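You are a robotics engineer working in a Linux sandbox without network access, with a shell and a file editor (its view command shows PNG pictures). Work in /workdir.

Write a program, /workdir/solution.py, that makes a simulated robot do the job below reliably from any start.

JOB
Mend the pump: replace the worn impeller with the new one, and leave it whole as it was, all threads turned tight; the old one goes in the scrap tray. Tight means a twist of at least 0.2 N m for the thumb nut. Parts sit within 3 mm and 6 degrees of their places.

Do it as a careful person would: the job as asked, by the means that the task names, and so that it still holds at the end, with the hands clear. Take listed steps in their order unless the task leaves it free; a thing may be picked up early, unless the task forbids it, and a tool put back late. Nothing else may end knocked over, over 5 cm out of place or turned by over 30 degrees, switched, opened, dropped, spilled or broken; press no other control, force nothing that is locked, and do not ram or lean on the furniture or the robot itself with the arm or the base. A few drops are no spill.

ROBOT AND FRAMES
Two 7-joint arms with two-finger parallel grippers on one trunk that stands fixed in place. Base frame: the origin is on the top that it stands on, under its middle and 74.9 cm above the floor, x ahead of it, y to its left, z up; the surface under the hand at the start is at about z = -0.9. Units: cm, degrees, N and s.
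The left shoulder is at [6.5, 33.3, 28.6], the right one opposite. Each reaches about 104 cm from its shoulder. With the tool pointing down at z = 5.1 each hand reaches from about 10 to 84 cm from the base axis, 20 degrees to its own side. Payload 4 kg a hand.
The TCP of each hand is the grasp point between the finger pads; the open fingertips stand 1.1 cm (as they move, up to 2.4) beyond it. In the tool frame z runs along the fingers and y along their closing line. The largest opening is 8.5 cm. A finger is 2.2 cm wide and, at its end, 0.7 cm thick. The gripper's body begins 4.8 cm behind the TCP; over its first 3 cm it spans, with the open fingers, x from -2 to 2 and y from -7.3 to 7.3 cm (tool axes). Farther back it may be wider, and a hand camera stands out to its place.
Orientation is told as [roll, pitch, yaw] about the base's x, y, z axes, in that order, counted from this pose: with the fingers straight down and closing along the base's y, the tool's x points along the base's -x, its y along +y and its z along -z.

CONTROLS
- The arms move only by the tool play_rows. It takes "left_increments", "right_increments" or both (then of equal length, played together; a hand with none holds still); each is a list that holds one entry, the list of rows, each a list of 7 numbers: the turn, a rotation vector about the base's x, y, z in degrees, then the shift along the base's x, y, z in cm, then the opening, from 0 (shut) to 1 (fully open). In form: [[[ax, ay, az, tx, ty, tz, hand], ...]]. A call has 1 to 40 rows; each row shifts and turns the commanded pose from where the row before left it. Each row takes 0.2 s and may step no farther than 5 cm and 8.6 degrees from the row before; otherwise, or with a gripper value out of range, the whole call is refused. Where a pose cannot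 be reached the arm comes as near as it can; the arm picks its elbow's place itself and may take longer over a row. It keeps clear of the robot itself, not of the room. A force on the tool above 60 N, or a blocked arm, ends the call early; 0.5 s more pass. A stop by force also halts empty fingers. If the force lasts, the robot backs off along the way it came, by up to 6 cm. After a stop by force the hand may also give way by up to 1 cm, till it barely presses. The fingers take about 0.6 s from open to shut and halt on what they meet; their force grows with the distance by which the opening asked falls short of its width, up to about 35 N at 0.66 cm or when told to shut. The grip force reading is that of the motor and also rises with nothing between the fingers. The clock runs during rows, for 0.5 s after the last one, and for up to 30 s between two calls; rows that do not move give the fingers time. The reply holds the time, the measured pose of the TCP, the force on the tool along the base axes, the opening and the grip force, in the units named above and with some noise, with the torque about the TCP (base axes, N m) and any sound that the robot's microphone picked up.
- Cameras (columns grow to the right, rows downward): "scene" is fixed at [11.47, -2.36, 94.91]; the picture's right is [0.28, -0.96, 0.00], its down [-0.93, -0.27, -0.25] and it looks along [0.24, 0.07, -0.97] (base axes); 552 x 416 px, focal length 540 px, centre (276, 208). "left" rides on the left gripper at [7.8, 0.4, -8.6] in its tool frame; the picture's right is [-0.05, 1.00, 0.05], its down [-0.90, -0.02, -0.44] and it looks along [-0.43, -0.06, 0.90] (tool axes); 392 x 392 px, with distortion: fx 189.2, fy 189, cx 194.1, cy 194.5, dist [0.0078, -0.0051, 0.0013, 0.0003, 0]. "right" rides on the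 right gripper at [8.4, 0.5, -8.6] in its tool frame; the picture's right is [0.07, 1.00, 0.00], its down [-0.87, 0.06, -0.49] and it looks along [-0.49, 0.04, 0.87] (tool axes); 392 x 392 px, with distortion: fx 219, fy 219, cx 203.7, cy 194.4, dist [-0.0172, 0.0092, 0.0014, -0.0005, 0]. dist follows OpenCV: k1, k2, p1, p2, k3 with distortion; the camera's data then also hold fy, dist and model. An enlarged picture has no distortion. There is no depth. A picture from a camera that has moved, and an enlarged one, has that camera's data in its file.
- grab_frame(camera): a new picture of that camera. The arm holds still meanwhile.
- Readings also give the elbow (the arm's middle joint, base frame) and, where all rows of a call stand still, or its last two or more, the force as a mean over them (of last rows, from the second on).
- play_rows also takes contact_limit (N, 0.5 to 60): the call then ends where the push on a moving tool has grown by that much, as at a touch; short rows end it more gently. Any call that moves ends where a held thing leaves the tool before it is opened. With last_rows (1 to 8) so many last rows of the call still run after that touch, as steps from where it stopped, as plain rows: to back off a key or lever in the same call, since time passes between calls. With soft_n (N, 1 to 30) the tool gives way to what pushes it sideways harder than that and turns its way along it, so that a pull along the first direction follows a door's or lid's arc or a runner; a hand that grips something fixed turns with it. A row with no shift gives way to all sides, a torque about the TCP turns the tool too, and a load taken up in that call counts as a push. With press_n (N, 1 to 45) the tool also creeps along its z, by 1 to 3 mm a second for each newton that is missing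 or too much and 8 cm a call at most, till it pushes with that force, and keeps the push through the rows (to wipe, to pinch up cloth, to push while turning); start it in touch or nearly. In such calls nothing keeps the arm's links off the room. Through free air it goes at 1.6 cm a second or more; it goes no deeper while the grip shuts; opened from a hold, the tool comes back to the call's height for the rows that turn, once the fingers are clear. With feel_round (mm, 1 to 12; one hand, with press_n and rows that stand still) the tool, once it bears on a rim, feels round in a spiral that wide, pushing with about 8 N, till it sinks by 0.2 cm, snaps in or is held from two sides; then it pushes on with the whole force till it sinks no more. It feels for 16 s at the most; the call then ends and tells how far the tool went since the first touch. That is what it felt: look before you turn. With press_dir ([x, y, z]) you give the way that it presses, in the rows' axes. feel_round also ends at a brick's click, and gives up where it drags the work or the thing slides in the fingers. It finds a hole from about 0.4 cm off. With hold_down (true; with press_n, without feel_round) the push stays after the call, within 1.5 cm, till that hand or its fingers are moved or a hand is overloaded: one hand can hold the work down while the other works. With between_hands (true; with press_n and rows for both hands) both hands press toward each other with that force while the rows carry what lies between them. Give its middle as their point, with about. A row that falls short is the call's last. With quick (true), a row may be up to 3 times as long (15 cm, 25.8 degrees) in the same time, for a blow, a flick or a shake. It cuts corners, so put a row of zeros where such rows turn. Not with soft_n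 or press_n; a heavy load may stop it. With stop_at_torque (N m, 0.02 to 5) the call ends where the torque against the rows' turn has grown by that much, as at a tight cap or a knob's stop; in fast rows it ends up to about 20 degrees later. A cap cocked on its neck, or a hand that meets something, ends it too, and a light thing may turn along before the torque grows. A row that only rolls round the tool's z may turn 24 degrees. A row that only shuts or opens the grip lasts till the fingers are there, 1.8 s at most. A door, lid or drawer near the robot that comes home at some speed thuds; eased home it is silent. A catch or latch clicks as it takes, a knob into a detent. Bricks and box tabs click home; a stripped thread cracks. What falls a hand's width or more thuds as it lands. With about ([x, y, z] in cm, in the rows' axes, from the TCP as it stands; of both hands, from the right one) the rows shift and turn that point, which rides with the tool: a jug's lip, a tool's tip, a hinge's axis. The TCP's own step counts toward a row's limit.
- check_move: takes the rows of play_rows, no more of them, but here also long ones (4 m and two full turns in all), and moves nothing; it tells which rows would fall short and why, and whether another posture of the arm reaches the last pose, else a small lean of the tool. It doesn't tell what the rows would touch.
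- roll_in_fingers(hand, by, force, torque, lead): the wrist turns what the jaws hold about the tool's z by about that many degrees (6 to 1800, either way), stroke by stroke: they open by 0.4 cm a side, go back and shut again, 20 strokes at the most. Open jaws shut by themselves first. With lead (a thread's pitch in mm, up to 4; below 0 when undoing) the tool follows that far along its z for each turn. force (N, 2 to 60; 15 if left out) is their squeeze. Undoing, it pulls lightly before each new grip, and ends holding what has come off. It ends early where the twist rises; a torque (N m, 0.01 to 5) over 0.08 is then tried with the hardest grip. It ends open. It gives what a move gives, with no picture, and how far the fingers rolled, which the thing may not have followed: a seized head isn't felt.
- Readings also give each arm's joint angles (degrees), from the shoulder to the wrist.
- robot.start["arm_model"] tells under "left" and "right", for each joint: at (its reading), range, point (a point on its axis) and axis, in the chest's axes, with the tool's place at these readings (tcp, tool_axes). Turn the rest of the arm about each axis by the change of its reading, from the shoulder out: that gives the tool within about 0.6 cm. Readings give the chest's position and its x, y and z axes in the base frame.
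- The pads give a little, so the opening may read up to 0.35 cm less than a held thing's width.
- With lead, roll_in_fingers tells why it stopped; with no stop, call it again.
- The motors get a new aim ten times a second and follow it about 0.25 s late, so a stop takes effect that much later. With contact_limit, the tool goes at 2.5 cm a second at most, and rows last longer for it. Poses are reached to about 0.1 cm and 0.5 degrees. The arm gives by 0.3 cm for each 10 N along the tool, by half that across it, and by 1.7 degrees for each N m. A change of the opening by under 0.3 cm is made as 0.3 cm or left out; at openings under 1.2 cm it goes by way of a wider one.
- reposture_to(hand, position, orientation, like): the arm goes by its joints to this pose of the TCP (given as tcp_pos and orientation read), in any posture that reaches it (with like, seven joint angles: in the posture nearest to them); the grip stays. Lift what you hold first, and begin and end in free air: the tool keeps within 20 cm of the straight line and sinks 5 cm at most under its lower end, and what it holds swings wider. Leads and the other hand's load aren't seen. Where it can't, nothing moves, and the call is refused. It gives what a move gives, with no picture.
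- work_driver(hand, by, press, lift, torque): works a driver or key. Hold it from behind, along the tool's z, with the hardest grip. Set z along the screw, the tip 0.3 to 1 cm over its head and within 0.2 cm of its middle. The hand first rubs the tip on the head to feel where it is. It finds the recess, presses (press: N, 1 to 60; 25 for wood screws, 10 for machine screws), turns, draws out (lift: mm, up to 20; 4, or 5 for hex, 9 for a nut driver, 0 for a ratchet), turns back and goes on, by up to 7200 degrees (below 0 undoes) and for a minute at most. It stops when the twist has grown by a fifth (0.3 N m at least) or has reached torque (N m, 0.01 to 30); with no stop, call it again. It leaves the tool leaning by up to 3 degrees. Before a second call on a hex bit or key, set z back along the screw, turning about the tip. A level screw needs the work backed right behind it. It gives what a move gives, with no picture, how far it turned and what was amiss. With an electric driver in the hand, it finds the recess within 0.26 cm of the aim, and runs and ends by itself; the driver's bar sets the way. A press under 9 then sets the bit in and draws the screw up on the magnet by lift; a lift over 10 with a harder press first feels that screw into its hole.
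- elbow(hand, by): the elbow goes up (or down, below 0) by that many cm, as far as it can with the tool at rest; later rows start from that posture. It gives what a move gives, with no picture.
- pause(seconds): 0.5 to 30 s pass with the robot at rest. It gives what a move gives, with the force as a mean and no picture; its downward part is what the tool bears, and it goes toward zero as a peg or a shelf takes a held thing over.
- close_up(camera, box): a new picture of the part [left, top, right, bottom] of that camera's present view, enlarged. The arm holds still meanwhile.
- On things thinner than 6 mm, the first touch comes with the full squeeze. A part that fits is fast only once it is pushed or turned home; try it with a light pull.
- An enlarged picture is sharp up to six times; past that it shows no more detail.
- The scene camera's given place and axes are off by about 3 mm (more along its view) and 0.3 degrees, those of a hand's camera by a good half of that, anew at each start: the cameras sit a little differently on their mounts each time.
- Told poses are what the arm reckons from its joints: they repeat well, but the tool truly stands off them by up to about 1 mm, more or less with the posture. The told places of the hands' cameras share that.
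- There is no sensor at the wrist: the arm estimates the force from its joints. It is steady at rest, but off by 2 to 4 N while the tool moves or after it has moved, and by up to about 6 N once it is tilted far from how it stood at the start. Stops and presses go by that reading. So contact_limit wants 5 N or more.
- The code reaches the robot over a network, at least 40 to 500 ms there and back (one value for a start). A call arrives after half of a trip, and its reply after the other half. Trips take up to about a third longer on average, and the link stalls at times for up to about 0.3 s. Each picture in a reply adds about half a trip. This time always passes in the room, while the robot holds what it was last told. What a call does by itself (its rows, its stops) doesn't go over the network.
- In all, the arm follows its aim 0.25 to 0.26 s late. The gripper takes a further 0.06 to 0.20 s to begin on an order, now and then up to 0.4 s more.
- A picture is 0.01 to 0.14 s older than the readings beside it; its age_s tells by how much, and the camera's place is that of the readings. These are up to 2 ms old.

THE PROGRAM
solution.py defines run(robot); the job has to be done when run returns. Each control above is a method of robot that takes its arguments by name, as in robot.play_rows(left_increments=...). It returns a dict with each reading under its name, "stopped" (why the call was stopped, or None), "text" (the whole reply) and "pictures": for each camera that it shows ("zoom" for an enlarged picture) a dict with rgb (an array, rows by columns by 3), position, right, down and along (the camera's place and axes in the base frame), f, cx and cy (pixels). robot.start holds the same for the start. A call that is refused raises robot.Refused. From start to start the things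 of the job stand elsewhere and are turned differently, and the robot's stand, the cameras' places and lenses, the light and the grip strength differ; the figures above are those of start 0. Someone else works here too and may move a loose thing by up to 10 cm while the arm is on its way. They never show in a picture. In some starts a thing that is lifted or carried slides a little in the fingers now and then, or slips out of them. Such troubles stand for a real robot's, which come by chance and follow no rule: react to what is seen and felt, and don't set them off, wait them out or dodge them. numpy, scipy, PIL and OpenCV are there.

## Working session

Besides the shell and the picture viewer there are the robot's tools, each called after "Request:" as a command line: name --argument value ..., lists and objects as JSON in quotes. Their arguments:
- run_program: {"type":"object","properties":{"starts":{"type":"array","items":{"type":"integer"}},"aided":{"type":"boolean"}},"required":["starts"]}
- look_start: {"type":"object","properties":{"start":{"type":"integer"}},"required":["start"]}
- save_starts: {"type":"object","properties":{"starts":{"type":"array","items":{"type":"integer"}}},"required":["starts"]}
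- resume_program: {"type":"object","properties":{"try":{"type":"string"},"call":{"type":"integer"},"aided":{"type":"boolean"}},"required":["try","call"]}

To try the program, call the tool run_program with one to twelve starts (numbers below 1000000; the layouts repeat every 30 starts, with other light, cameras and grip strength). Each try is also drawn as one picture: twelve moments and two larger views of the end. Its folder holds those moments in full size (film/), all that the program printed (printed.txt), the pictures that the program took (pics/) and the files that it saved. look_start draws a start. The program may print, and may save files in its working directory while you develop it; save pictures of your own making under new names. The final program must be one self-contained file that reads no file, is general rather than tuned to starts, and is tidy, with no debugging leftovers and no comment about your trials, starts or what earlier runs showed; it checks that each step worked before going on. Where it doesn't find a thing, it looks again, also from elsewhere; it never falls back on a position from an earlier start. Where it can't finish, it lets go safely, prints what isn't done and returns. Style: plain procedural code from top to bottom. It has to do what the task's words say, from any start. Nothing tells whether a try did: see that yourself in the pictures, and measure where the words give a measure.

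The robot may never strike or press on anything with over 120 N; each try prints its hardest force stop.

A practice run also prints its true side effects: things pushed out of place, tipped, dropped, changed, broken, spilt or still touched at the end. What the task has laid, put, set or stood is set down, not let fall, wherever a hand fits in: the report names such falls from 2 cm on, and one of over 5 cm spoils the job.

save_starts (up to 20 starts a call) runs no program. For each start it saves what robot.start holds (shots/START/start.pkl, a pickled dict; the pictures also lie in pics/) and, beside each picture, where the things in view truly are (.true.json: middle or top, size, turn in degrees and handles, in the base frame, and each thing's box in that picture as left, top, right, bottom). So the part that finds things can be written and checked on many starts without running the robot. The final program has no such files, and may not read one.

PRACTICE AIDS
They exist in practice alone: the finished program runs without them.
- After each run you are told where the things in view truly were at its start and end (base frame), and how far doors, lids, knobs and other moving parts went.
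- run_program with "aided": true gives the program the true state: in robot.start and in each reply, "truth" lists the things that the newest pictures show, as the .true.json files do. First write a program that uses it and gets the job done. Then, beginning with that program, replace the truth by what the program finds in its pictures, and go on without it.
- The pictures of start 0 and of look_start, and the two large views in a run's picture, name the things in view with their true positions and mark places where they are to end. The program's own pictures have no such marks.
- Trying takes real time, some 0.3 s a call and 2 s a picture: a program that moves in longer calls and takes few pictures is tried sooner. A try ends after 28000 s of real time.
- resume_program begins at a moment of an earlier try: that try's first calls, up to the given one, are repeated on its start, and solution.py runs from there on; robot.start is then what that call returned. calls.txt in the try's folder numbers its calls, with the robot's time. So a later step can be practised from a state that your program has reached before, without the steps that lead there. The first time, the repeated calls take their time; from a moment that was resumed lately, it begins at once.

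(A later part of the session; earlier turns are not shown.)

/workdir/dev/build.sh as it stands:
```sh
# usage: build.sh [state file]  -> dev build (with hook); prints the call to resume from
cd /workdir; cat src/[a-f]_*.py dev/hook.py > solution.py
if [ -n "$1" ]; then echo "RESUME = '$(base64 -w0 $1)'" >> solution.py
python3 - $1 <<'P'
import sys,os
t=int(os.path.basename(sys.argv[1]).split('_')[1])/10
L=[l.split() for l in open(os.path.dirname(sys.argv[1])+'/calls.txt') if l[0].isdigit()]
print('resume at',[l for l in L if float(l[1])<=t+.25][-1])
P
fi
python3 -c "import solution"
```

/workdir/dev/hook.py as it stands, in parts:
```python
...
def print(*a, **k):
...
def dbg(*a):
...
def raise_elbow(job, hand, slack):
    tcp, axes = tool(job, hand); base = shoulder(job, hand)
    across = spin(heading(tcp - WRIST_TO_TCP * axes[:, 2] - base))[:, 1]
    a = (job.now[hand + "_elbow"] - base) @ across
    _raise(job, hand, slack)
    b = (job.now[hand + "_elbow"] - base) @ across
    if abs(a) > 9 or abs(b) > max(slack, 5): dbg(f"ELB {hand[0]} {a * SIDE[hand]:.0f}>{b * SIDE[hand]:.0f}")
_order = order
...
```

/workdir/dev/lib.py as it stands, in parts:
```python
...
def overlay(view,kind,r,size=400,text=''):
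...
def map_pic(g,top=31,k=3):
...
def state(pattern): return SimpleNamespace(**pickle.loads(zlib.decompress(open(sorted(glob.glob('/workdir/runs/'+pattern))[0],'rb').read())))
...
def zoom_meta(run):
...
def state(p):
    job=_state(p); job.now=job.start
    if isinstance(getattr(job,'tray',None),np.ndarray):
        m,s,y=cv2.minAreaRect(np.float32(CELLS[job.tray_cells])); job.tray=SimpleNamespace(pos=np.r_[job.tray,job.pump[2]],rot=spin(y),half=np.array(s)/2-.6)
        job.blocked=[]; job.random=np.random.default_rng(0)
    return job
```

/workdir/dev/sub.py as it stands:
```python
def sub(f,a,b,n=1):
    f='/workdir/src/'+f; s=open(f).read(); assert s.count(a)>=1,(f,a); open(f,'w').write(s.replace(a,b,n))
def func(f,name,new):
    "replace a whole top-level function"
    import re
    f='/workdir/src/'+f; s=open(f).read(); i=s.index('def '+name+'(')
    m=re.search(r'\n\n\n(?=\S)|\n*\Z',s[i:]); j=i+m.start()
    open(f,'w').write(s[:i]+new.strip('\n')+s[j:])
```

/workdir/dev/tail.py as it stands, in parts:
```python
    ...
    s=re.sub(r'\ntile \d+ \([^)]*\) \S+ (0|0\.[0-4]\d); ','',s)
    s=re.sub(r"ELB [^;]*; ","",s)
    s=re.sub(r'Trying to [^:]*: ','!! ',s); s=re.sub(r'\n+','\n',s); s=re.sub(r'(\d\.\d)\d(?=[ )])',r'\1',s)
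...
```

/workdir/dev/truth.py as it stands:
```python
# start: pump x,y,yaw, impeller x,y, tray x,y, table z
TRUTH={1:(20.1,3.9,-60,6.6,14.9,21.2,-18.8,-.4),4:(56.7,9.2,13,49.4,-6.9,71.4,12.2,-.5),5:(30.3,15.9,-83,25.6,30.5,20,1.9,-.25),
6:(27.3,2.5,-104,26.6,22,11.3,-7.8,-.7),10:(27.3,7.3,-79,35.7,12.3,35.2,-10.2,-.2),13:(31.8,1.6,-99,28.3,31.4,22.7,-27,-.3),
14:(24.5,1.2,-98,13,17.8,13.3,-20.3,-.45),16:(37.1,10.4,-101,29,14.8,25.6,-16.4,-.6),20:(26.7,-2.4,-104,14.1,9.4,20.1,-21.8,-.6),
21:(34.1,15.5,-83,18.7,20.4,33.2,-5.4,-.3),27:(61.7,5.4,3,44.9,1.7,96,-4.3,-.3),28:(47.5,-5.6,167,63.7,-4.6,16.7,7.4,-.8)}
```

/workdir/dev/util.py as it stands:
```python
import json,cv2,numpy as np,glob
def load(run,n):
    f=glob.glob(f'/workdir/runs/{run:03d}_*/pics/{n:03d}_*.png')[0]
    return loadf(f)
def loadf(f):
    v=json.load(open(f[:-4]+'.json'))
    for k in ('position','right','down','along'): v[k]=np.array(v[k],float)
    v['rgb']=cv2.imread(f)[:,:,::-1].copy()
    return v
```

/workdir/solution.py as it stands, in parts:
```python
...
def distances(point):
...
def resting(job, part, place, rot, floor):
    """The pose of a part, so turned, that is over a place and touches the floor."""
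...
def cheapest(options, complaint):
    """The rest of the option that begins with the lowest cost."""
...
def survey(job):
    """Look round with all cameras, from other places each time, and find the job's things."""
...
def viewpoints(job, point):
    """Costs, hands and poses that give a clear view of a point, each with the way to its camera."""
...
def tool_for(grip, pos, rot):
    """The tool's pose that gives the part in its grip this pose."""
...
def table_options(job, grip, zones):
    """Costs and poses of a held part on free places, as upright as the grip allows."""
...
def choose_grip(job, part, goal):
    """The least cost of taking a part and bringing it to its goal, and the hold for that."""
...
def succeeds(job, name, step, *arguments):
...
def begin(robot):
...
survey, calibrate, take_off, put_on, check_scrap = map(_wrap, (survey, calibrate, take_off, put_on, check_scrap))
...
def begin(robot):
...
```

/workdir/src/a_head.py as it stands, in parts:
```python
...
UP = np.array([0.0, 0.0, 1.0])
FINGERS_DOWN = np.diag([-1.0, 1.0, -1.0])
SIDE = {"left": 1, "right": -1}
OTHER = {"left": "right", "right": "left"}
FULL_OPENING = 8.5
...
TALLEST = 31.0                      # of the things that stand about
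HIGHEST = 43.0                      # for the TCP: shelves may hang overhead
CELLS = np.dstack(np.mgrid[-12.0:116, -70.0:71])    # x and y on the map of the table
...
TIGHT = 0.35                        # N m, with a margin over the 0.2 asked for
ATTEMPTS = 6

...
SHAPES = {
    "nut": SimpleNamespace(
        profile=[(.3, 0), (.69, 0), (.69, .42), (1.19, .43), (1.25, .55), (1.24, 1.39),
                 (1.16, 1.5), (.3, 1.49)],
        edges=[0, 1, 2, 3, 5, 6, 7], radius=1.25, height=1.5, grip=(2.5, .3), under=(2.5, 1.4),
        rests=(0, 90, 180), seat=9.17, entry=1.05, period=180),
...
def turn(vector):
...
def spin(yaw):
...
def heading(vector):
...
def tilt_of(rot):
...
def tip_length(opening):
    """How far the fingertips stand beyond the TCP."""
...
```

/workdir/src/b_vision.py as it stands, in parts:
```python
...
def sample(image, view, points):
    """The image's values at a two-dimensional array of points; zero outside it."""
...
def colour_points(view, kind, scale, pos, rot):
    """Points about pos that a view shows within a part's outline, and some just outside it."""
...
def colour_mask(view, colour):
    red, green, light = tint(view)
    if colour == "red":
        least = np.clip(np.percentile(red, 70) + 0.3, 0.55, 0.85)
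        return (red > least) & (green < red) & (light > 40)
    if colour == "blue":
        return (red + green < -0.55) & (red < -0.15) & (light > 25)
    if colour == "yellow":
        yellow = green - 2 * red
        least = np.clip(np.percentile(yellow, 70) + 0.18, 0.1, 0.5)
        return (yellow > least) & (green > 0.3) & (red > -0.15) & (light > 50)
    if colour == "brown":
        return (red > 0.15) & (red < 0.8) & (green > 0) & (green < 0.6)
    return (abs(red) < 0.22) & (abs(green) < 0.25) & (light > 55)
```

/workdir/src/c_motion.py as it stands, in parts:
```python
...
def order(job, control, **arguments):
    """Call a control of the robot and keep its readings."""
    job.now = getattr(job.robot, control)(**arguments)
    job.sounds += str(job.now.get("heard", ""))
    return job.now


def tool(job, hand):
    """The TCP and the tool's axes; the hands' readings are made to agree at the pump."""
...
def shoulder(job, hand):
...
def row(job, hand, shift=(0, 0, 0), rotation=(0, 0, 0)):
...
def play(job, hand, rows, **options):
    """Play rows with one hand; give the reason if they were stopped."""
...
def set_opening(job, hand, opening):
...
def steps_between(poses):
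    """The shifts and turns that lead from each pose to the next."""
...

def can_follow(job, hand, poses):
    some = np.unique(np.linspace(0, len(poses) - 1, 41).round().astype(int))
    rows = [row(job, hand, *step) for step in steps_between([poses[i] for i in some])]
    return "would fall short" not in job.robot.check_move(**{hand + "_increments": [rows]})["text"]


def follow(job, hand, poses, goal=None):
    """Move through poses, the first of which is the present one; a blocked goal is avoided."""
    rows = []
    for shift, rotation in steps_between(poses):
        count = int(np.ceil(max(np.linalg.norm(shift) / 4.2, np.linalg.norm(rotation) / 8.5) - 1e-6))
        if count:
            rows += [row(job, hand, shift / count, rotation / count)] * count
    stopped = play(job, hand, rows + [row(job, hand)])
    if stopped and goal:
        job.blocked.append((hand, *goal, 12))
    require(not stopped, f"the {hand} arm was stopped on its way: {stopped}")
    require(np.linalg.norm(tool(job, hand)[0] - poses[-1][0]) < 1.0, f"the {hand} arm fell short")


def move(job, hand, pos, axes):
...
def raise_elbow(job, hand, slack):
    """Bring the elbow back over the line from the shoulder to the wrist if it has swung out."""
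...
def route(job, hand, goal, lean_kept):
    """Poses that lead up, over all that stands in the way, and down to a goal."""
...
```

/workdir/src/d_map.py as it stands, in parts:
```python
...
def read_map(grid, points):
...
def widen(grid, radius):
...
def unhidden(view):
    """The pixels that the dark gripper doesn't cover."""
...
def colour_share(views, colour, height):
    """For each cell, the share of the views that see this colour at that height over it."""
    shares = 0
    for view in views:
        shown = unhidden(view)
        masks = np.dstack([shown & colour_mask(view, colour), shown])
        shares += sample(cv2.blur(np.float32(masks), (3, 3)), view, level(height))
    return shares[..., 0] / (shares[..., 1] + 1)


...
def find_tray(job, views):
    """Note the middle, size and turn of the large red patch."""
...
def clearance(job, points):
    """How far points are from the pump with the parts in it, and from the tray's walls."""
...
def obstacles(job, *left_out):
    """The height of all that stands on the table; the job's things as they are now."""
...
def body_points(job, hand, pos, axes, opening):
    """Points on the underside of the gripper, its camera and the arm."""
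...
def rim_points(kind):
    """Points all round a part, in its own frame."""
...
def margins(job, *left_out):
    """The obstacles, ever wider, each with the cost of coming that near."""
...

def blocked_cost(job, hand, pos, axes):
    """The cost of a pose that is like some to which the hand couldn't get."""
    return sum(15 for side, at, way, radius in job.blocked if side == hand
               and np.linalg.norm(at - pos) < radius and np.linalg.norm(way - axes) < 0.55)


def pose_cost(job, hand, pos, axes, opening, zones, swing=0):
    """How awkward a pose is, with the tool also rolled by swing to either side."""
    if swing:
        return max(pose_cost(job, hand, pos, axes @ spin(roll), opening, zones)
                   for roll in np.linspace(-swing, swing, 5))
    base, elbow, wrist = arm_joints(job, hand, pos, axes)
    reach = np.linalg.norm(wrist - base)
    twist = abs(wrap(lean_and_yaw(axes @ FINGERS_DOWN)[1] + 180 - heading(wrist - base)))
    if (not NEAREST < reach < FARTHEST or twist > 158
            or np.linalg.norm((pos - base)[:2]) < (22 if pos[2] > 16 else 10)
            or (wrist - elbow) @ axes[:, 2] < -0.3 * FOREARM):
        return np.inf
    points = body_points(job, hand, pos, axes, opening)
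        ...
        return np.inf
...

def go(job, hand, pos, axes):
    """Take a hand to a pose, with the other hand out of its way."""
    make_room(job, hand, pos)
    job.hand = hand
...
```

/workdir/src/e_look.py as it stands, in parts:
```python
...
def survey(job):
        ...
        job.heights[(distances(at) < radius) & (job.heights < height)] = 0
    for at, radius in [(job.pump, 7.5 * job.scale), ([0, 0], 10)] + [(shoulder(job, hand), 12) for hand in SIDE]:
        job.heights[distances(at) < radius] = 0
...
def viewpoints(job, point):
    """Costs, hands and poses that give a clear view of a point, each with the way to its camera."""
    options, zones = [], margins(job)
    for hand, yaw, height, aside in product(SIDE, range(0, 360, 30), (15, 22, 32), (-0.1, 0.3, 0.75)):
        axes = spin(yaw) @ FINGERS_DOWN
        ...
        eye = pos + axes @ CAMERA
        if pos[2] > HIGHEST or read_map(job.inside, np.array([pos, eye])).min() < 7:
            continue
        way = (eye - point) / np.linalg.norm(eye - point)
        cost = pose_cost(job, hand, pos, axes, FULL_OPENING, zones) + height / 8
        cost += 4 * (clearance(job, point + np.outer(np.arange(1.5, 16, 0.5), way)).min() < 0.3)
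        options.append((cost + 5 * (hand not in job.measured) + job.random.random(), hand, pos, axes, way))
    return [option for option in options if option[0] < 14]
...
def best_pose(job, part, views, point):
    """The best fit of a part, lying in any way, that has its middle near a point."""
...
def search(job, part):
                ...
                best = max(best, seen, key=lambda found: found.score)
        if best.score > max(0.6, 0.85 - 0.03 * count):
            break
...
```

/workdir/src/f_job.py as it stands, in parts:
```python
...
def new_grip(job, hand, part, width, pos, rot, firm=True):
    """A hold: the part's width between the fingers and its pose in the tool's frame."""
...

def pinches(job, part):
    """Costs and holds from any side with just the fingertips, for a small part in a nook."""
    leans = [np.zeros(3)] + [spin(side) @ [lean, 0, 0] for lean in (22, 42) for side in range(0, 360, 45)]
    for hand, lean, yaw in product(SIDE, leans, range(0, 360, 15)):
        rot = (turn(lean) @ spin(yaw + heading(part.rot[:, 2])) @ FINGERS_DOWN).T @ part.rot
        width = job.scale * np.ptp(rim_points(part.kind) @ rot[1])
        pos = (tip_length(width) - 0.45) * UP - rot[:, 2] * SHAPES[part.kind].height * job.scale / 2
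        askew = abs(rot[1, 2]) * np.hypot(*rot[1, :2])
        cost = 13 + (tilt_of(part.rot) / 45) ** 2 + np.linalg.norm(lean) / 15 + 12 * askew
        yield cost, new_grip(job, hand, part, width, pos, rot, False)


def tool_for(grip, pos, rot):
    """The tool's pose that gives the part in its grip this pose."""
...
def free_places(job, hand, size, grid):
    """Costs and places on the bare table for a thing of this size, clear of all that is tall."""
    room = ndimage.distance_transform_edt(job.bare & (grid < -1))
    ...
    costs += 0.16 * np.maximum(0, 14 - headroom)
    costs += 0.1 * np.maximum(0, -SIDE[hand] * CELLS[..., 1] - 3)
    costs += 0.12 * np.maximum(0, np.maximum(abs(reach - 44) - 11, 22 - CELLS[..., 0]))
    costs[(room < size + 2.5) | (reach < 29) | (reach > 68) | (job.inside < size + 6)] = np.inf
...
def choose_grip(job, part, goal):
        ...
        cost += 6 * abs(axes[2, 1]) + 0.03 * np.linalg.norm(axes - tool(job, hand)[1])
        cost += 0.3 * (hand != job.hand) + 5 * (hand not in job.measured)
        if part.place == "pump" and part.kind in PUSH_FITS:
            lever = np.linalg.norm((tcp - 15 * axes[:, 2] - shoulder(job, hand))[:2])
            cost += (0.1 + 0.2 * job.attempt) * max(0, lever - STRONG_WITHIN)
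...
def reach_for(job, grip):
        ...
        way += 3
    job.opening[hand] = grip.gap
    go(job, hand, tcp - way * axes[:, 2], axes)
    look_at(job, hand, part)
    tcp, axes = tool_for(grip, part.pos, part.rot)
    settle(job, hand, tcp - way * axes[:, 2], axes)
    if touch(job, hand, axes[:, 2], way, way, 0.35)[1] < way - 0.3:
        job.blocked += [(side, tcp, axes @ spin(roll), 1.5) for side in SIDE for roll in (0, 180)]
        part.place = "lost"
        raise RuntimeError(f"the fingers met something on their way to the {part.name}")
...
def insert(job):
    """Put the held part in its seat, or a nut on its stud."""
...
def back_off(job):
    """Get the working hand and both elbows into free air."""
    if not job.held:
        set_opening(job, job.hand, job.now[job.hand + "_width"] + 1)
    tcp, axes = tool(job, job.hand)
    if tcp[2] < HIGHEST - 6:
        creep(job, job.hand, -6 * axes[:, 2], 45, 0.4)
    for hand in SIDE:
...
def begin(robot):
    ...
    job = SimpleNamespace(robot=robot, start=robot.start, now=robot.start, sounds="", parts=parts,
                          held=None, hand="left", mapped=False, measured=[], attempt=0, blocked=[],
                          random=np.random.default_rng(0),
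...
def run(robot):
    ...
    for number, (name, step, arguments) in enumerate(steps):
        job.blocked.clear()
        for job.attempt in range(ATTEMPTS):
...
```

View /workdir/runs/033_start162/film.png

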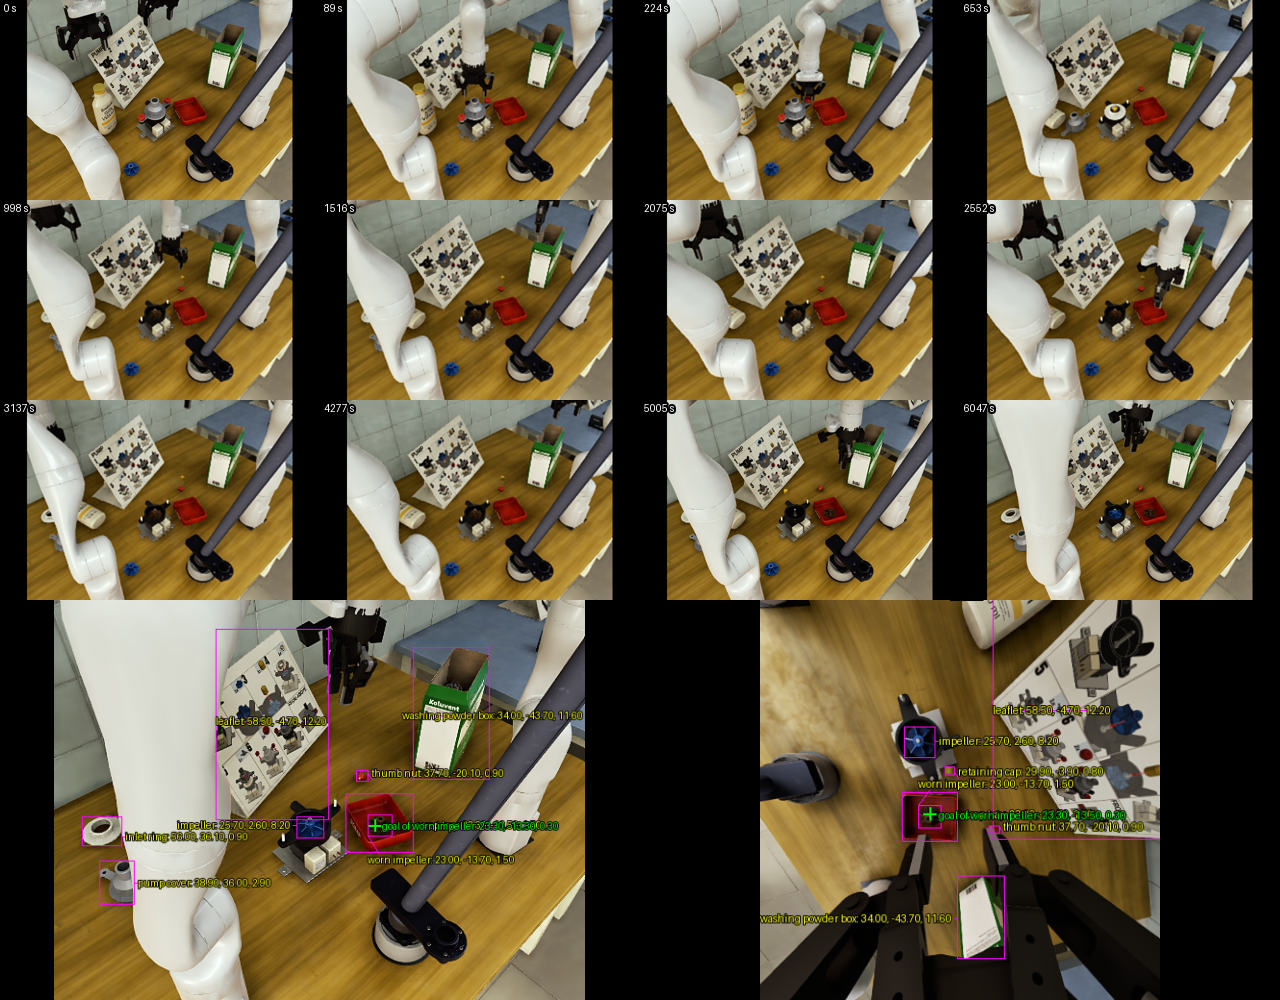

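```bash
cd /workdir
grep -A8 "^cap > table right (21.84)" runs/033_start162/log.txt | sed 's/ELB [^;]*; //g' | cut -c1-230; python3 - <<'E'
exec(open('dev/lib.py').read())
ms=[m for m in zoom_meta('033_start162') if 860<m.t<990 and 'views_of' in m.who][:4]
ims=[]
for m in ms:
    v=m.view; v.pop('tint',None); print(m.t,m.point)
    im=cv2.resize(v['rgb'][:,:,::-1],(260,260)); k=cv2.resize(np.uint8(colour_mask(v,'yellow'))*255,(260,260))
    ims.append(np.vstack([im,np.dstack([k]*3)]))
j=state('033_start178/state_*secondnut.bin')
ims.append(cv2.resize(map_pic(obstacles(j)),(570,520),interpolation=0))
cv2.imwrite('/tmp/a.png',np.hstack(ims))
g=obstacles(j); print(g[12+51:12+64,70+8:70+25].astype(int))
E
```

```text
cap > table right (21.84) 128.00 t 845; look astray (-0.00 -0.03) 0.96; learn (0.08 0.02 -0.00) 1.01 0.84; hold (0.04 0.05 0.00) 0.63 | (-0.30 0.04 0.47) 12.65 0.79 SLID; rests -0.12; 
tile 0 (42.96 -25.46 1.12) 75.86 0.84; near (43.00 -25.55 0.90) 88.43 0.53; 
tile 3 (50.38 -11.90 1.03) 128.07 0.83; near (51.40 -13.19 0.72) 126.61 0.50; 
tile 4 (62.46 -26.20 0.69) 124.50 0.52; near (61.21 -26.13 1.09) 92.45 0.57; 
tile 8 (48.98 -7.89 0.30) 120.24 0.59; near (48.74 -9.23 1.49) 126.72 0.47; 
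tile 8 (50.00 -17.53 0.56) 69.32 0.51; near (50.26 -18.67 0.78) 87.34 0.16; 
tile 10 (14.31 -28.99 1.60) 135.15 0.55; near (12.37 -29.45 -0.10) 65.83 0.35; 
tile 12 (44.82 1.14 0.80) 129.23 0.55; near (44.18 -0.11 1.31) 125.46 0.53; 
tile 14 (12.49 -36.22 0.62) 103.80 0.55; near (13.38 -37.83 0.74) 40.73 0.23; 
912.8 [ 43.58 -25.54   0.96]
922.0 [ 43.58 -25.54   0.96]
926.5 [ 42.96 -25.46   1.12]
934.6 [ 42.96 -25.46   1.12]
[[-9 -9 -9 -9 -9 -9 -9 -9 -9 -9 -9 -9 -9 -9 -9 -9 -9]
 [-9 -9 -9 -9 -9 -9 -9 -9 -9 -9 -9 -9 -9 -9 -9 -9 -9]
 [-9 -9 -9 -9 -9 -9 -9 -9 -9 -9 -9 -9 -9 -9 -9 -9 -9]
 [-9 -9 -9 -9 -9 -9 -9 18 20 21 21 10 10  9 -9 -9 -9]
 [-9 -9 -9 -9 -9 -9 15 17 19 24 24 24 14 13 13 10 -9]
 [-9 -9 -9 -9 -9 -9 15 16 18 28 27 27 27 18 17 16 14]
 [-9 -9 -9 -9 -9 -9 13 16 17 31 30 30 30 17 30 20 20]
 [-9 -9 -9 -9 -9 -9 -9 14 16 31 31 31 31 16 31 31 25]
 [-9 -9 -9 -9 -9 -9 11 13 16 19 31 31 31 15 31 31 31]
 [-9 -9 -9 -9 -9 -9 -9  2 13 19 21 23 31 14 31 31 31]
 [-9 -9 -9 -9 -9 -9  1  3  5  7 20 23 25 13 31 31 31]
 [-9 -9 -9 -9 -9  1  3  5  7  8 10 10  9 12 30 31 31]
 [-9 -9 -9 -9 -9  3  5  6  8 10  9  8  6  6  7 31 31]]
```

View /tmp/a.png

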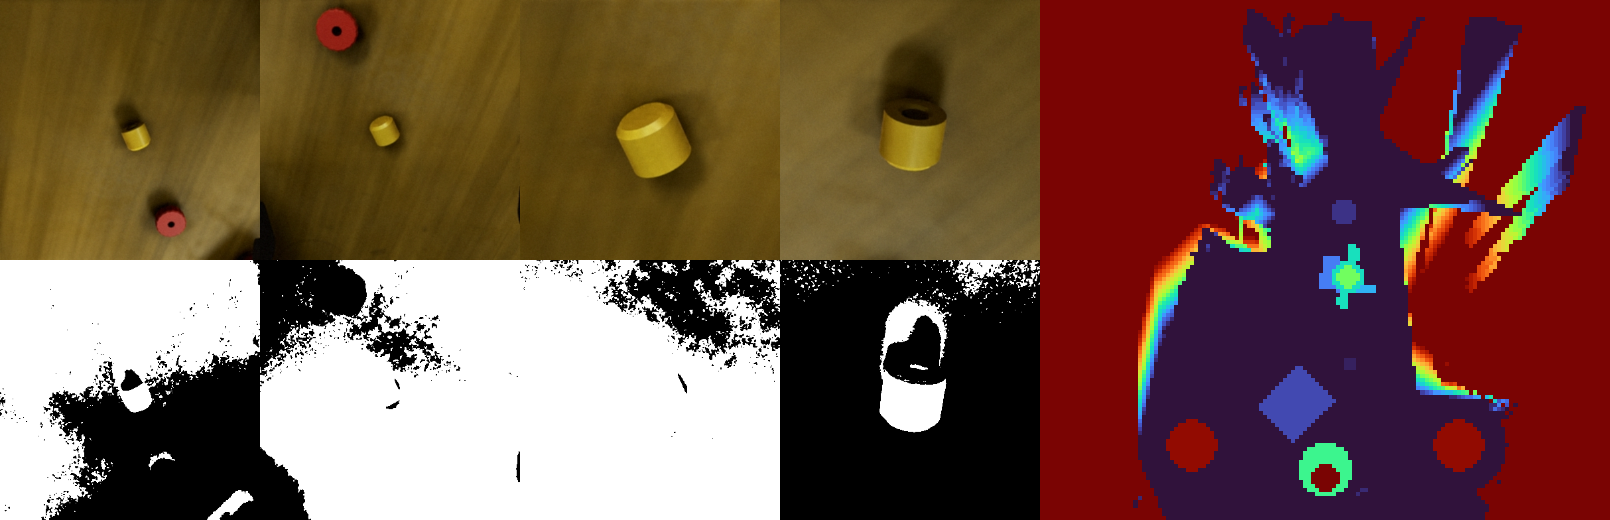

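```bash
cd /workdir && python3 - <<'E'
import sys; sys.path.insert(0,'dev')
from sub import sub
sub('b_vision.py','''        yellow = green - 2 * red
        least = np.clip(np.percentile(yellow, 70) + 0.18, 0.1, 0.5)
        return (yellow > least) & (green > 0.3) & (red > -0.15) & (light > 50)
''','''        yellow = green - 2 * red + 0.7 * np.log(light + 8)
        least = np.percentile(yellow, 65) + 0.27
        return (yellow > least) & (green > np.maximum(0.3, 2 * red + 0.1)) & (red > -0.15)
''')
E
python3 dev/t_yellow.py | sed 's/ in .*view [^[]*//' | tr '\n' ';'; python3 - <<'E'
exec(open('dev/lib.py').read())
j=state('033_start162/state_*take_off_cap.bin'); p=j.parts['cap']
allm=zoom_meta('033_start162')
rows=[]
for t0,t1 in ((925,950),(5380,5430)):
    ms=[m for m in allm if t0<m.t<t1 and 'views_of' in m.who]
    ms=ms[:3] if t0<1000 else ms[-3:]
    V=[m.view for m in ms]
    r=best_pose(j,p,V,ms[0].point); print(r.score,r.edge,r.inside,r.outside,[v['tool'][0] for v in V])
    rows.append(np.hstack([overlay(v,'cap',r,520)[130:390,130:390] for v in V]+[np.dstack([cv2.resize(np.uint8(colour_mask(v,'yellow'))*255,(260,260))]*3) for v in V]))
cv2.imwrite('/tmp/a.png',np.vstack(rows))
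E
```

```text
025 31  [1. 0.];025 33  [0.9 0. ];025 46  [0.83 0.  ];025 58  [1. 0.];025 69  [1. 0.];025 70  [0.93 0.  ];025 71  [1. 0.];025 72  [1. 0.];025 73  [1. 0.];025 75  [1. 0.];025 77  [0.98 0.  ];029 69  [0.96 0.  ];029 71  [1. 0.];029 72  [1. 0.];029 74  [1. 0.];029 78  [0.98 0.  ];029 79  [1. 0.];029 80  [1. 0.];029 82  [1. 0.];029 83  [1. 0.];029 84  [0.99 0.  ];029 85  [0.99 0.  ];030 111 [1. 0.];030 118 [0.96 0.  ];030 92  [0.96 0.  ];030 93  [0.67 0.  ];030 95  [0.99 0.  ];030 97  [0.98 0.  ];030 98  [1. 0.];0.8830604115501046 0.5330604175105691 0.5952381 0.0 [array([ 40.68, -21.56,  16.13]), array([ 46.9 , -27.69,  16.09]), array([ 30.89, -46.27,  33.09])]
0 0.13368704915046692 0.0 0.0 [array([ 52.22, -32.73,  22.96]), array([32.8 ,  5.61, 15.89]), array([38.44, 15.24, 15.88])]
```

View /tmp/a.png

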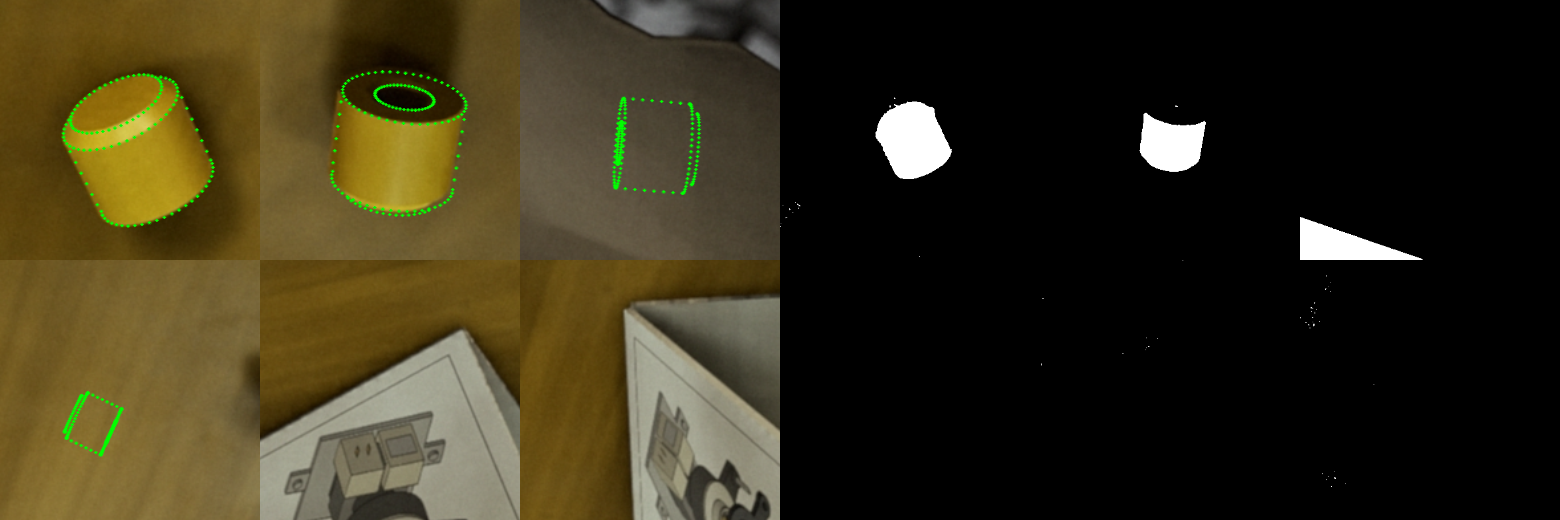

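```bash
cd /workdir; for k in 162 166; do grep -A1 "^new impeller > pump" runs/033_start$k/log.txt | head -2 | sed 's/ELB [^;]*; //g' | cut -c1-330; done; sed -n '/DROP worn/,/^new impeller/p' runs/033_start166/log.txt | grep -v "^tile.*; $" | cut -c1-300 | head -9;  grep -A7 "DROP cover" runs/033_start160/log.txt | sed 's/ELB [^;]*; //g' | cut -c1-300 | grep -v '^$'; python3 - <<'E'
exec(open('dev/lib.py').read())
key=lambda f:int(os.path.basename(f).split('_')[0])
fs=[f for f in sorted(glob.glob('runs/033_start164/pics/*.png'),key=key) if 'zoom' not in f][12:14]
ims=[]
for f in fs:
    v=loadf(f); ims+=[v['rgb'][:,:,::-1],np.dstack([np.uint8(colour_mask(v,'red'))*255,np.uint8(~unhidden({**v,'tool':0}))*120,0*v['rgb'][...,0]])]
cv2.imwrite('/tmp/a.png',cv2.resize(np.hstack(ims),None,fx=.7,fy=.7))
out=[]
for d in sorted(glob.glob('runs/03[023]_*')+glob.glob('runs/029_*')):
    for m in zoom_meta(d[5:]):
        if m.who.startswith('look_at/scrap') or m.who.startswith('look_at/check'):
            v=m.view; v.pop('tint',None); o=colour_points(v,'impeller',m.scale,m.part.pos,m.part.rot)[1]
            out.append(sample(colour_mask(v,'red'),v,m.part.pos+o[None]).mean())
print(np.sort(out)[:12],len(out))
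E
```

```text
new impeller > pump right (7.45 3.07) 0.00 t 5005; look table (-0.01 0.29) 0.88; learn (0.06 0.06 -0.02) 0.99 0.85; hold (-0.05 -0.01 0.00) 0.78 | (0.02 -0.01 -0.14) 0.79 0.84 SLID; enter 3.34 of 3.34; feel 2.96; seated 2.73  5.70; Trying to fit the new impeller: the new impeller doesn't go in.
hold (0.04 0.01 -0.00) 0.46 | (-0.38 0.03 0.03) 10.33 0.93 SLID; rests 0.16; look table (-0.06 0.00) 0.92; 
new impeller > pump right (8.83 3.86) 0.00 t 934; look table (0.14 0.09) 0.94; learn (0.11 -0.06 0.04) 1.04 0.61; hold (0.09 -0.01 -0.00) 0.56 | (-0.31 0.01 0.50) 0.70 0.85 SLID; enter 2.73 of 3.32; seated 1.72  -1.00; Trying to fit the new impeller: the new impeller doesn't go in.
hold (-0.11 -0.01 0.00) 0.47 | (-0.30 -0.01 -0.03) 6.65 0.78 SLID; rests -0.52; look table (0.02 0.21) 0.93; 
DROP worn impeller [37. 10. 17.] 710
Trying to take off the worn impeller: the part slipped out of the fingers.

worn impeller > table right (20.92) 80.00 t 769; look astray (-0.04 -0.03) 0.51; learn (0.08 -0.06 -0.00) 0.99 0.65; ELB l -9>-3; Trying to take off the worn impeller: the right arm finds no way.
Trying to take off the worn impeller: the right arm finds no way.
Trying to take off the worn impeller: the right arm finds no way.
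Trying to take off the worn impeller: the right arm finds no way.
hold (-0.07 -0.03 0.00) 0.72 | (-0.05 -0.03 -0.05) 0.63 0.77 SLID; rests 0.02; 
worn impeller > tray right (5.04 0.38) 0.00 t 893; look table (0.03 -0.02) 1.02; learn (-0.02 -0.00 0.00) 1.00 0.86; tray (25.32 -16.21) (25.06 -16.26) (6.75 6.14); hold (0.04 0.02 -0.00) 0.82 | (0.02 0.01 0.00) 1.04 0.90 SLID; rests -0.07; look lost (0.41 0.41) 0.83; tray (25.06 -16.26) (25.06 -16.
DROP cover [ 49. -28.  29.] 554
Trying to take off the cover: the part slipped out of the fingers.
tile 0 (47.88 -28.67 3.46) 0.10 1.34; near (47.90 -28.68 3.44) 0.08 1.39; found astray (47.90 -28.68 0.62); 
cover > table right (5.18) 0.00 t 605; look astray (-0.02 0.02) 1.08; learn (-0.07 -0.05 0.01) 1.00 0.89; hold (0.00 -0.02 0.00) 0.99 | (0.01 -0.02 0.03) 0.43 1.00 ; rests 1.88; Trying to take off the cover: the cover didn't come to rest on the table.
hold (-0.03 0.01 0.00) 0.94 | (-0.05 0.03 0.01) 0.50 0.99 ; rests -0.03; top 0.04; look table (0.03 -0.06) 1.12; 
ring > table right (5.04) 0.00 t 674; look pump (-0.62 0.91) 0.17; Trying to take off the ring: the ring isn't where it was.
--
DROP cover [38. -1. 37.] 2117
Trying to fit the cover: the part slipped out of the fingers.
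tile 1 (35.25 1.32 6.58) 49.47 0.79; near (35.25 1.33 6.53) 49.31 0.88; found astray (34.95 3.44 4.77); 
cover > table left (5.56) 0.00 t 2221; Trying to fit the cover: the left arm finds no way.
cover > table right (5.98) 0.00 t 2240; look astray (0.01 0.01) 0.94; learn (0.07 -0.05 -0.03) 0.99 0.74; Trying to fit the cover: the right arm finds no way.
Trying to back off: the part slipped out of the fingers.
[0.   0.   0.06 0.07 0.29 0.35 0.44 0.44 0.5  0.5  0.57 0.57] 64
```

View /tmp/a.png

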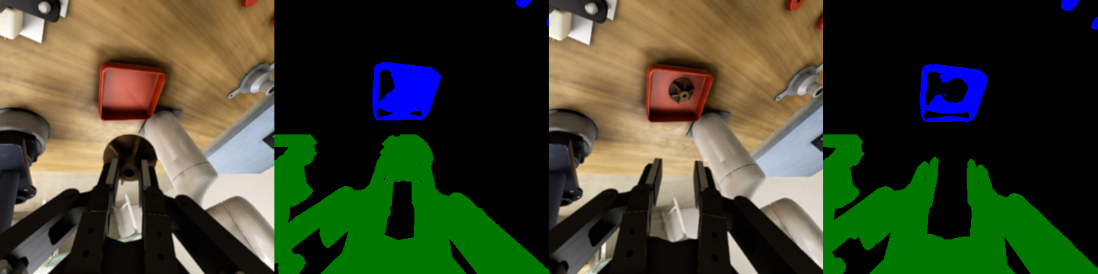

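```bash
cd /workdir && python3 - <<'E'
import sys; sys.path.insert(0,'dev')
from sub import sub, func
sub('d_map.py','''        masks = np.dstack([shown & colour_mask(view, colour), shown])
''','''        masks = np.dstack([shown & ndimage.binary_fill_holes(colour_mask(view, colour)), shown])
''')
sub('a_head.py','ATTEMPTS = 6','ATTEMPTS = 10')
sub('c_motion.py','''        job.blocked.append((hand, *goal, 12))
''','''        avoid(job, hand, *goal, 20, 15)
''')
sub('c_motion.py','def follow(','''def avoid(job, hand, pos, axes, radius, cost):
    """Make the poses about this one cost more, for the rest of the step."""
    job.avoided.append((hand, pos, axes, radius, cost))


def avoidance(job, hand, pos, axes):
    return sum(cost if np.linalg.norm(way - axes) < 0.55 else cost * radius / 100
               for side, at, way, radius, cost in job.avoided
               if side == hand and np.linalg.norm(at - pos) < radius)


def follow(''')
func('c_motion.py','can_follow','''
def can_follow(job, hand, poses):
    """Whether the arm reaches all these poses and stays clear of the other hand."""
    poses = [poses[i] for i in np.unique(np.linspace(0, len(poses) - 1, 41).round().astype(int))]
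    other = body_points(job, OTHER[hand], *tool(job, OTHER[hand]), FULL_OPENING)
    gaps = [np.linalg.norm(body_points(job, hand, *pose, FULL_OPENING)[:, None] - other, axis=2).min()
            for pose in poses]
    if min(gaps) < min(5.5, gaps[0] - 0.5):
        dbg("NOWAY other hand", min(gaps))  # DEBUG
        return False
    rows = [row(job, hand, *step) for step in steps_between(poses)]
    text = job.robot.check_move(**{hand + "_increments": [rows]})["text"]
    if "would fall short" in text: dbg("NOWAY", len(rows), text[:150], np.int32(job.now[hand + "_joint angles"]).tolist(), poses[-1][0])  # DEBUG
    return "would fall short" not in text
''')
func('c_motion.py','travel','''
def wrist_flipped(job, hand):
    roll, bend = job.now[hand + "_joint angles"][4:6]
    return abs(roll) > 75 and bend < -20 or abs(roll) > 150


def unflip_wrist(job, hand):
    """Bend a wrist the usual way again; it is held nearly straight and high up meanwhile."""
    tcp, axes = tool(job, hand)
    play(job, hand, [row(job, hand, max(0, TALLEST + 7 - tcp[2]) / 10 * UP)] * 10)
    base, other = shoulder(job, hand), tool(job, OTHER[hand])[0]
    pos = max((base + spin(-SIDE[hand] * angle) @ [50, 0, 11] for angle in range(10, 51, 10)),
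              key=lambda at: min(read_map(job.inside, at), np.linalg.norm(at - other) - 10, 18))
    way = heading(pos - base)
    for roll, bend in ((np.copysign(170, job.now[hand + "_joint angles"][4]), -20), (0, 20)):
        rot = spin(way) @ turn([0, -50, 0]) @ spin(180 * (roll == 0))
        angles = Rotation.from_matrix(rot).as_euler("xyz", degrees=True)
        try:
            order(job, "reposture_to", hand=hand, position=pos.tolist(), orientation=angles.tolist(),
                  like=[float(angle) for angle in (way, -5, 0, 114, roll, bend, 0)])
        except job.robot.Refused as no:
            dbg("REFUSED", str(no)[:150])  # DEBUG
            pass
        dbg("UNFLIP", np.int32(job.now[hand + "_joint angles"]).tolist())  # DEBUG


def travel(job, hand, pos, axes):
    """Go to a pose, leg by leg with the elbow kept up; tell whether the arm found a route."""
    for lean_kept in (1, 0.5, 0):
        poses = route(job, hand, (pos, axes), lean_kept)
        if can_follow(job, hand, poses):
            ends = np.linspace(0, len(poses) - 1, len(poses) // 12 + 2).astype(int)
            for first, last in zip(ends, ends[1:]):
                follow(job, hand, poses[first:last + 1], (pos, axes))
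                raise_elbow(job, hand, 6.5)
                if lean_kept == 1 and wrist_flipped(job, hand) and tilt_of(axes @ FINGERS_DOWN) < 10:
                    break
            else:
                return True
        if wrist_flipped(job, hand):
            unflip_wrist(job, hand)
        raise_elbow(job, hand, 2)
    avoid(job, hand, pos, axes, 20, 15)
    return False
''')
s=open('src/d_map.py').read()
i=s.index('def blocked_cost'); j=s.index('def pose_cost'); s=s[:i]+s[j:]
s=s.replace('blocked_cost(','avoidance(')
open('src/d_map.py','w').write(s)
sub('f_job.py','''        job.blocked += [(side, tcp, axes @ spin(roll), 1.5) for side in SIDE for roll in (0, 180)]
''','''        for side, roll in product(SIDE, (0, 180)):
            avoid(job, side, tcp, axes @ spin(roll), 1.5, 12)
''')
sub('f_job.py','''    job.opening[hand] = grip.gap
    go(job, hand, tcp - way * axes[:, 2], axes)
''','''    job.opening[hand] = grip.gap
    avoid(job, hand, tcp, axes, 1.5, 3)
    go(job, hand, tcp - way * axes[:, 2], axes)
''')
sub('f_job.py','blocked=[],','avoided=[],')
sub('f_job.py','job.blocked.clear()','job.avoided.clear()')
sub('f_job.py','''        cost += 0.3 * (hand != job.hand) + 5 * (hand not in job.measured)
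''','''        cost += 0.3 * (hand != job.hand) + 5 * (hand not in job.measured)
        cost += 12 * np.isinf(pose_cost(job, hand, tcp - 6 * axes[:, 2], axes, grip.gap, []))
''')
func('f_job.py','pinches','''
def pinches(job, part):
    """Costs and holds from any side with just the fingertips, for a small part in a nook."""
    leans = [np.zeros(3)] + [spin(side) @ [lean, 0, 0] for lean in (22, 42) for side in range(0, 360, 45)]
    for lean, yaw in product(leans, range(0, 360, 15)):
        rot = (turn(lean) @ spin(yaw + heading(part.rot[:, 2])) @ FINGERS_DOWN).T @ part.rot
        width = job.scale * np.ptp(rim_points(part.kind) @ rot[1])
        at_tips = tip_length(width) * UP - rot[:, 2] * SHAPES[part.kind].height * job.scale / 2
        askew = abs(rot[1, 2]) * np.hypot(*rot[1, :2])
        cost = 13 + (tilt_of(part.rot) / 45) ** 2 + np.linalg.norm(lean) / 15 + 12 * askew
        for hand, (depth, risk) in product(SIDE, ((0.45, 0), (0.1, 4), (-0.15, 9))):
            yield cost + risk, new_grip(job, hand, part, width, at_tips - depth * UP, rot, False)
''')
sub('f_job.py','''    costs += 0.1 * np.maximum(0, -SIDE[hand] * CELLS[..., 1] - 3)
''','''    ways = np.linspace(np.broadcast_to(job.pump[:2], CELLS.shape), CELLS, 10)
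    costs += 1.5 * (read_map(widen(job.heights, size + 3), ways[2:]) > 15).any(0)
    costs += 0.1 * np.maximum(0, -SIDE[hand] * CELLS[..., 1] - 3)
''')
sub('f_job.py','''    """Costs and places on the bare table for a thing of this size, clear of all that is tall."""''','''    """Costs and places on the bare table for a thing of this size, with nothing tall on the way."""''')
sub('f_job.py','''    if not job.held:
        set_opening(job, job.hand, job.now[job.hand + "_width"] + 1)
''','''    if not job.held:
        set_opening(job, job.hand, job.now[job.hand + "_width"] + 1)
    elif job.attempt % 2:
        job.held.goal = "table"
''')
sub('f_job.py','"""Get the working hand and both elbows into free air."""','"""Get the hand and the elbows into free air; a held part is now and then gripped anew."""')
sub('f_job.py','''    go(job, hand, pos, axes)
    find_tray(''','''    go(job, hand, pos, axes)
    avoid(job, hand, pos, axes, 1.5, 0.6)
    find_tray(''')
sub('e_look.py','''    for at, radius in [(job.pump, 7.5 * job.scale)''','''    overhangs = widen(job.heights * (job.heights > 20) * (job.inside > 0), 2)
    job.heights = np.maximum(job.heights, overhangs)
    for at, radius in [(job.pump, 7.5 * job.scale)''')
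sub('e_look.py','''    options, zones = [], margins(job)
''','''    options, zones = [], [(grid, 3 * weight) for grid, weight in margins(job)]
''')
sub('e_look.py','''        if pos[2] > HIGHEST or read_map(job.inside, np.array([pos, eye])).min() < 7:
            continue
        way = (eye - point) / np.linalg.norm(eye - point)
        cost = pose_cost(job, hand, pos, axes, FULL_OPENING, zones) + height / 8
        cost += 4 * (clearance(job, point + np.outer(np.arange(1.5, 16, 0.5), way)).min() < 0.3)
''','''        if (pos[2] > HIGHEST or np.hypot(*pos[:2]) < 16
                or read_map(job.inside, np.array([pos, eye])).min() < 7):
            continue
        way = (eye - point) / np.linalg.norm(eye - point)
        ray = point + np.outer(np.arange(1.5, height + 8, 0.5), way)
        cost = pose_cost(job, hand, pos, axes, FULL_OPENING, zones) + height / 8
        cost += 4 * (clearance(job, ray).min() < 0.3)
        cost += min(6, 0.5 * (read_map(job.heights, ray) > ray[:, 2] + 1).sum())
''')
sub('e_look.py','''        if best.score > max(0.6, 0.85 - 0.03 * count):''','''        if best.score > np.interp(count, (0, 8, 30, 45), (0.85, 0.73, 0.7, 0.6)):''')
s=open('dev/hook.py').read()
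s=s.replace("if abs(a) > 9 or abs(b) > max(slack, 5):","if abs(a) > 14 or abs(b) > max(slack, 9):")
open('dev/hook.py','w').write(s)
E
sed -i 's/job.blocked=\[\]; job.random/job.random/; s/^    return job$/    job.avoided=[]; return job/' dev/lib.py; grep -n "blocked" src/*.py; python3 - <<'E'
import pickle
s=pickle.load(open('/workdir/shots/0/start.pkl','rb'))
m=s['arm_model']['left']
for k in ('at','range','point','axis'): print(k,m[k])
E
cat dev/wander.py
```

```text
src/c_motion.py:124:    """Move through poses, the first of which is the present one; a blocked goal is avoided."""
at [59.59, -6.46, 29.77, 91.52, 3.15, 94.01, 150.35]
range [[-175.0, 175.0], [-126.0, 126.0], [-175.0, 175.0], [2.0, 145.0], [-175.0, 175.0], [-117.0, 117.0], [-175.0, 175.0]]
point [[6.0, 33.0, -12.83], [6.46, 33.27, 0.0], [5.81, 35.64, 20.91], [4.3, 37.13, 41.85], [22.03, 26.26, 43.37], [31.19, 21.0, 44.12], [31.2, 20.96, 27.38]]
axis [[0.0, 0.0, -1.0], [0.8624, 0.5062, 0.0], [-0.057, 0.0971, 0.9936], [0.4989, 0.8648, -0.0559], [0.866, -0.495, 0.0713], [0.4963, 0.8682, -0.001], [0.0007, -0.0016, -1.0]]
def run(robot):
    job = begin(robot)
    survey(job)
    job.measured = list(SIDE)
    rng = np.random.default_rng(int(job.pump[0] * 100))
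    part = job.parts['first nut']
    def visit(job, at):
        if rng.random() < .4:
            for roll in (-50, 50) if rng.random() < .5 else (-90, 0, 90):
                cost, hand, pos, axes = viewpoint(job, at, roll)
                if cost < 14: job.opening[hand] = FULL_OPENING; go(job, hand, pos, axes)
            print('v', end=''); return
        part.pos, part.rot = resting(job, part, at, spin(rng.uniform(0, 360)) @ turn([rng.choice([90, 180]), 0, 0]), job.pump[2]); part.place = 'astray'
        cost, grip = choose_grip(job, part, 'table')
        if cost > 35: print('-', end=''); return
        tcp, axes = tool_for(grip, part.pos, part.rot)
        job.opening[grip.hand] = grip.gap
        go(job, grip.hand, tcp - 7 * axes[:, 2] + UP, axes)
        move(job, grip.hand, tcp + UP, axes); move(job, grip.hand, tcp - 7 * axes[:, 2] + UP, axes)
        print('g', end='')
    room = ndimage.distance_transform_edt(job.bare & (obstacles(job) < -1))
    cells = CELLS[(room > 4) & (distances(job.pump) < 38) & (job.inside > 6)]
    for i in range(26):
        at = np.r_[cells[rng.integers(len(cells))], job.pump[2] + 1]
        try: visit(job, at)
        except (RuntimeError, job.robot.Refused) as e:
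            print('X', end=''); back_off(job)
```

```bash
cd /workdir && python3 - <<'E'
import sys; sys.path.insert(0,'dev')
from sub import sub, func
sub('c_motion.py','for angle in (way, -5, 0, 114, roll, bend, 0)])','for angle in (-SIDE[hand] * way, -5, 0, 114, roll, bend, 0)])')
E
cat > dev/wander.py <<'E'
def run(robot):
    job = begin(robot)
    survey(job)
    job.measured = list(SIDE)
    rng = np.random.default_rng(int(job.pump[0] * 100))
    part = job.parts['first nut']
    def visit(job, at):
        if rng.random() < .35:
            o = viewpoints(job, at)
            if o:
                _, hand, pos, axes, _ = min(o, key=lambda o: o[0] + 3 * (o[1] != job.hand))
                job.opening[hand] = FULL_OPENING; go(job, hand, pos, axes)
            print('v' if o else '0', end=''); return
        part.pos, part.rot = resting(job, part, at, spin(rng.uniform(0, 360)) @ turn([rng.choice([90, 180]), 0, 0]), job.pump[2]); part.place = 'astray'
        cost, grip = choose_grip(job, part, 'table')
        if cost > 35: print('-', end=''); return
        for pose in [(part.pos, part.rot), None]:
            pose = pose or cheapest(table_options(job, grip, margins(job)), 'none')
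            tcp, axes = tool_for(grip, *pose)
            job.opening[grip.hand] = grip.gap
            go(job, grip.hand, tcp - 6 * axes[:, 2] + UP, axes)
            move(job, grip.hand, tcp + UP, axes); move(job, grip.hand, tcp - 6 * axes[:, 2] + UP, axes)
        print('g', end='')
    room = ndimage.distance_transform_edt(job.bare & (obstacles(job) < -1))
    cells = CELLS[(room > 4) & (distances(job.pump) < 38) & (job.inside > 6)]
    for i in range(18):
        at = np.r_[cells[rng.integers(len(cells))], job.pump[2] + 1]; job.avoided.clear()
        try: visit(job, at)
        except (RuntimeError, job.robot.Refused) as e:
            print('X', str(e)[:40]); succeeds(job, 'back', back_off)
        part.place = 'pump'
E
sh dev/build.sh; cat dev/wander.py >> solution.py
```

```text
(no output)
```

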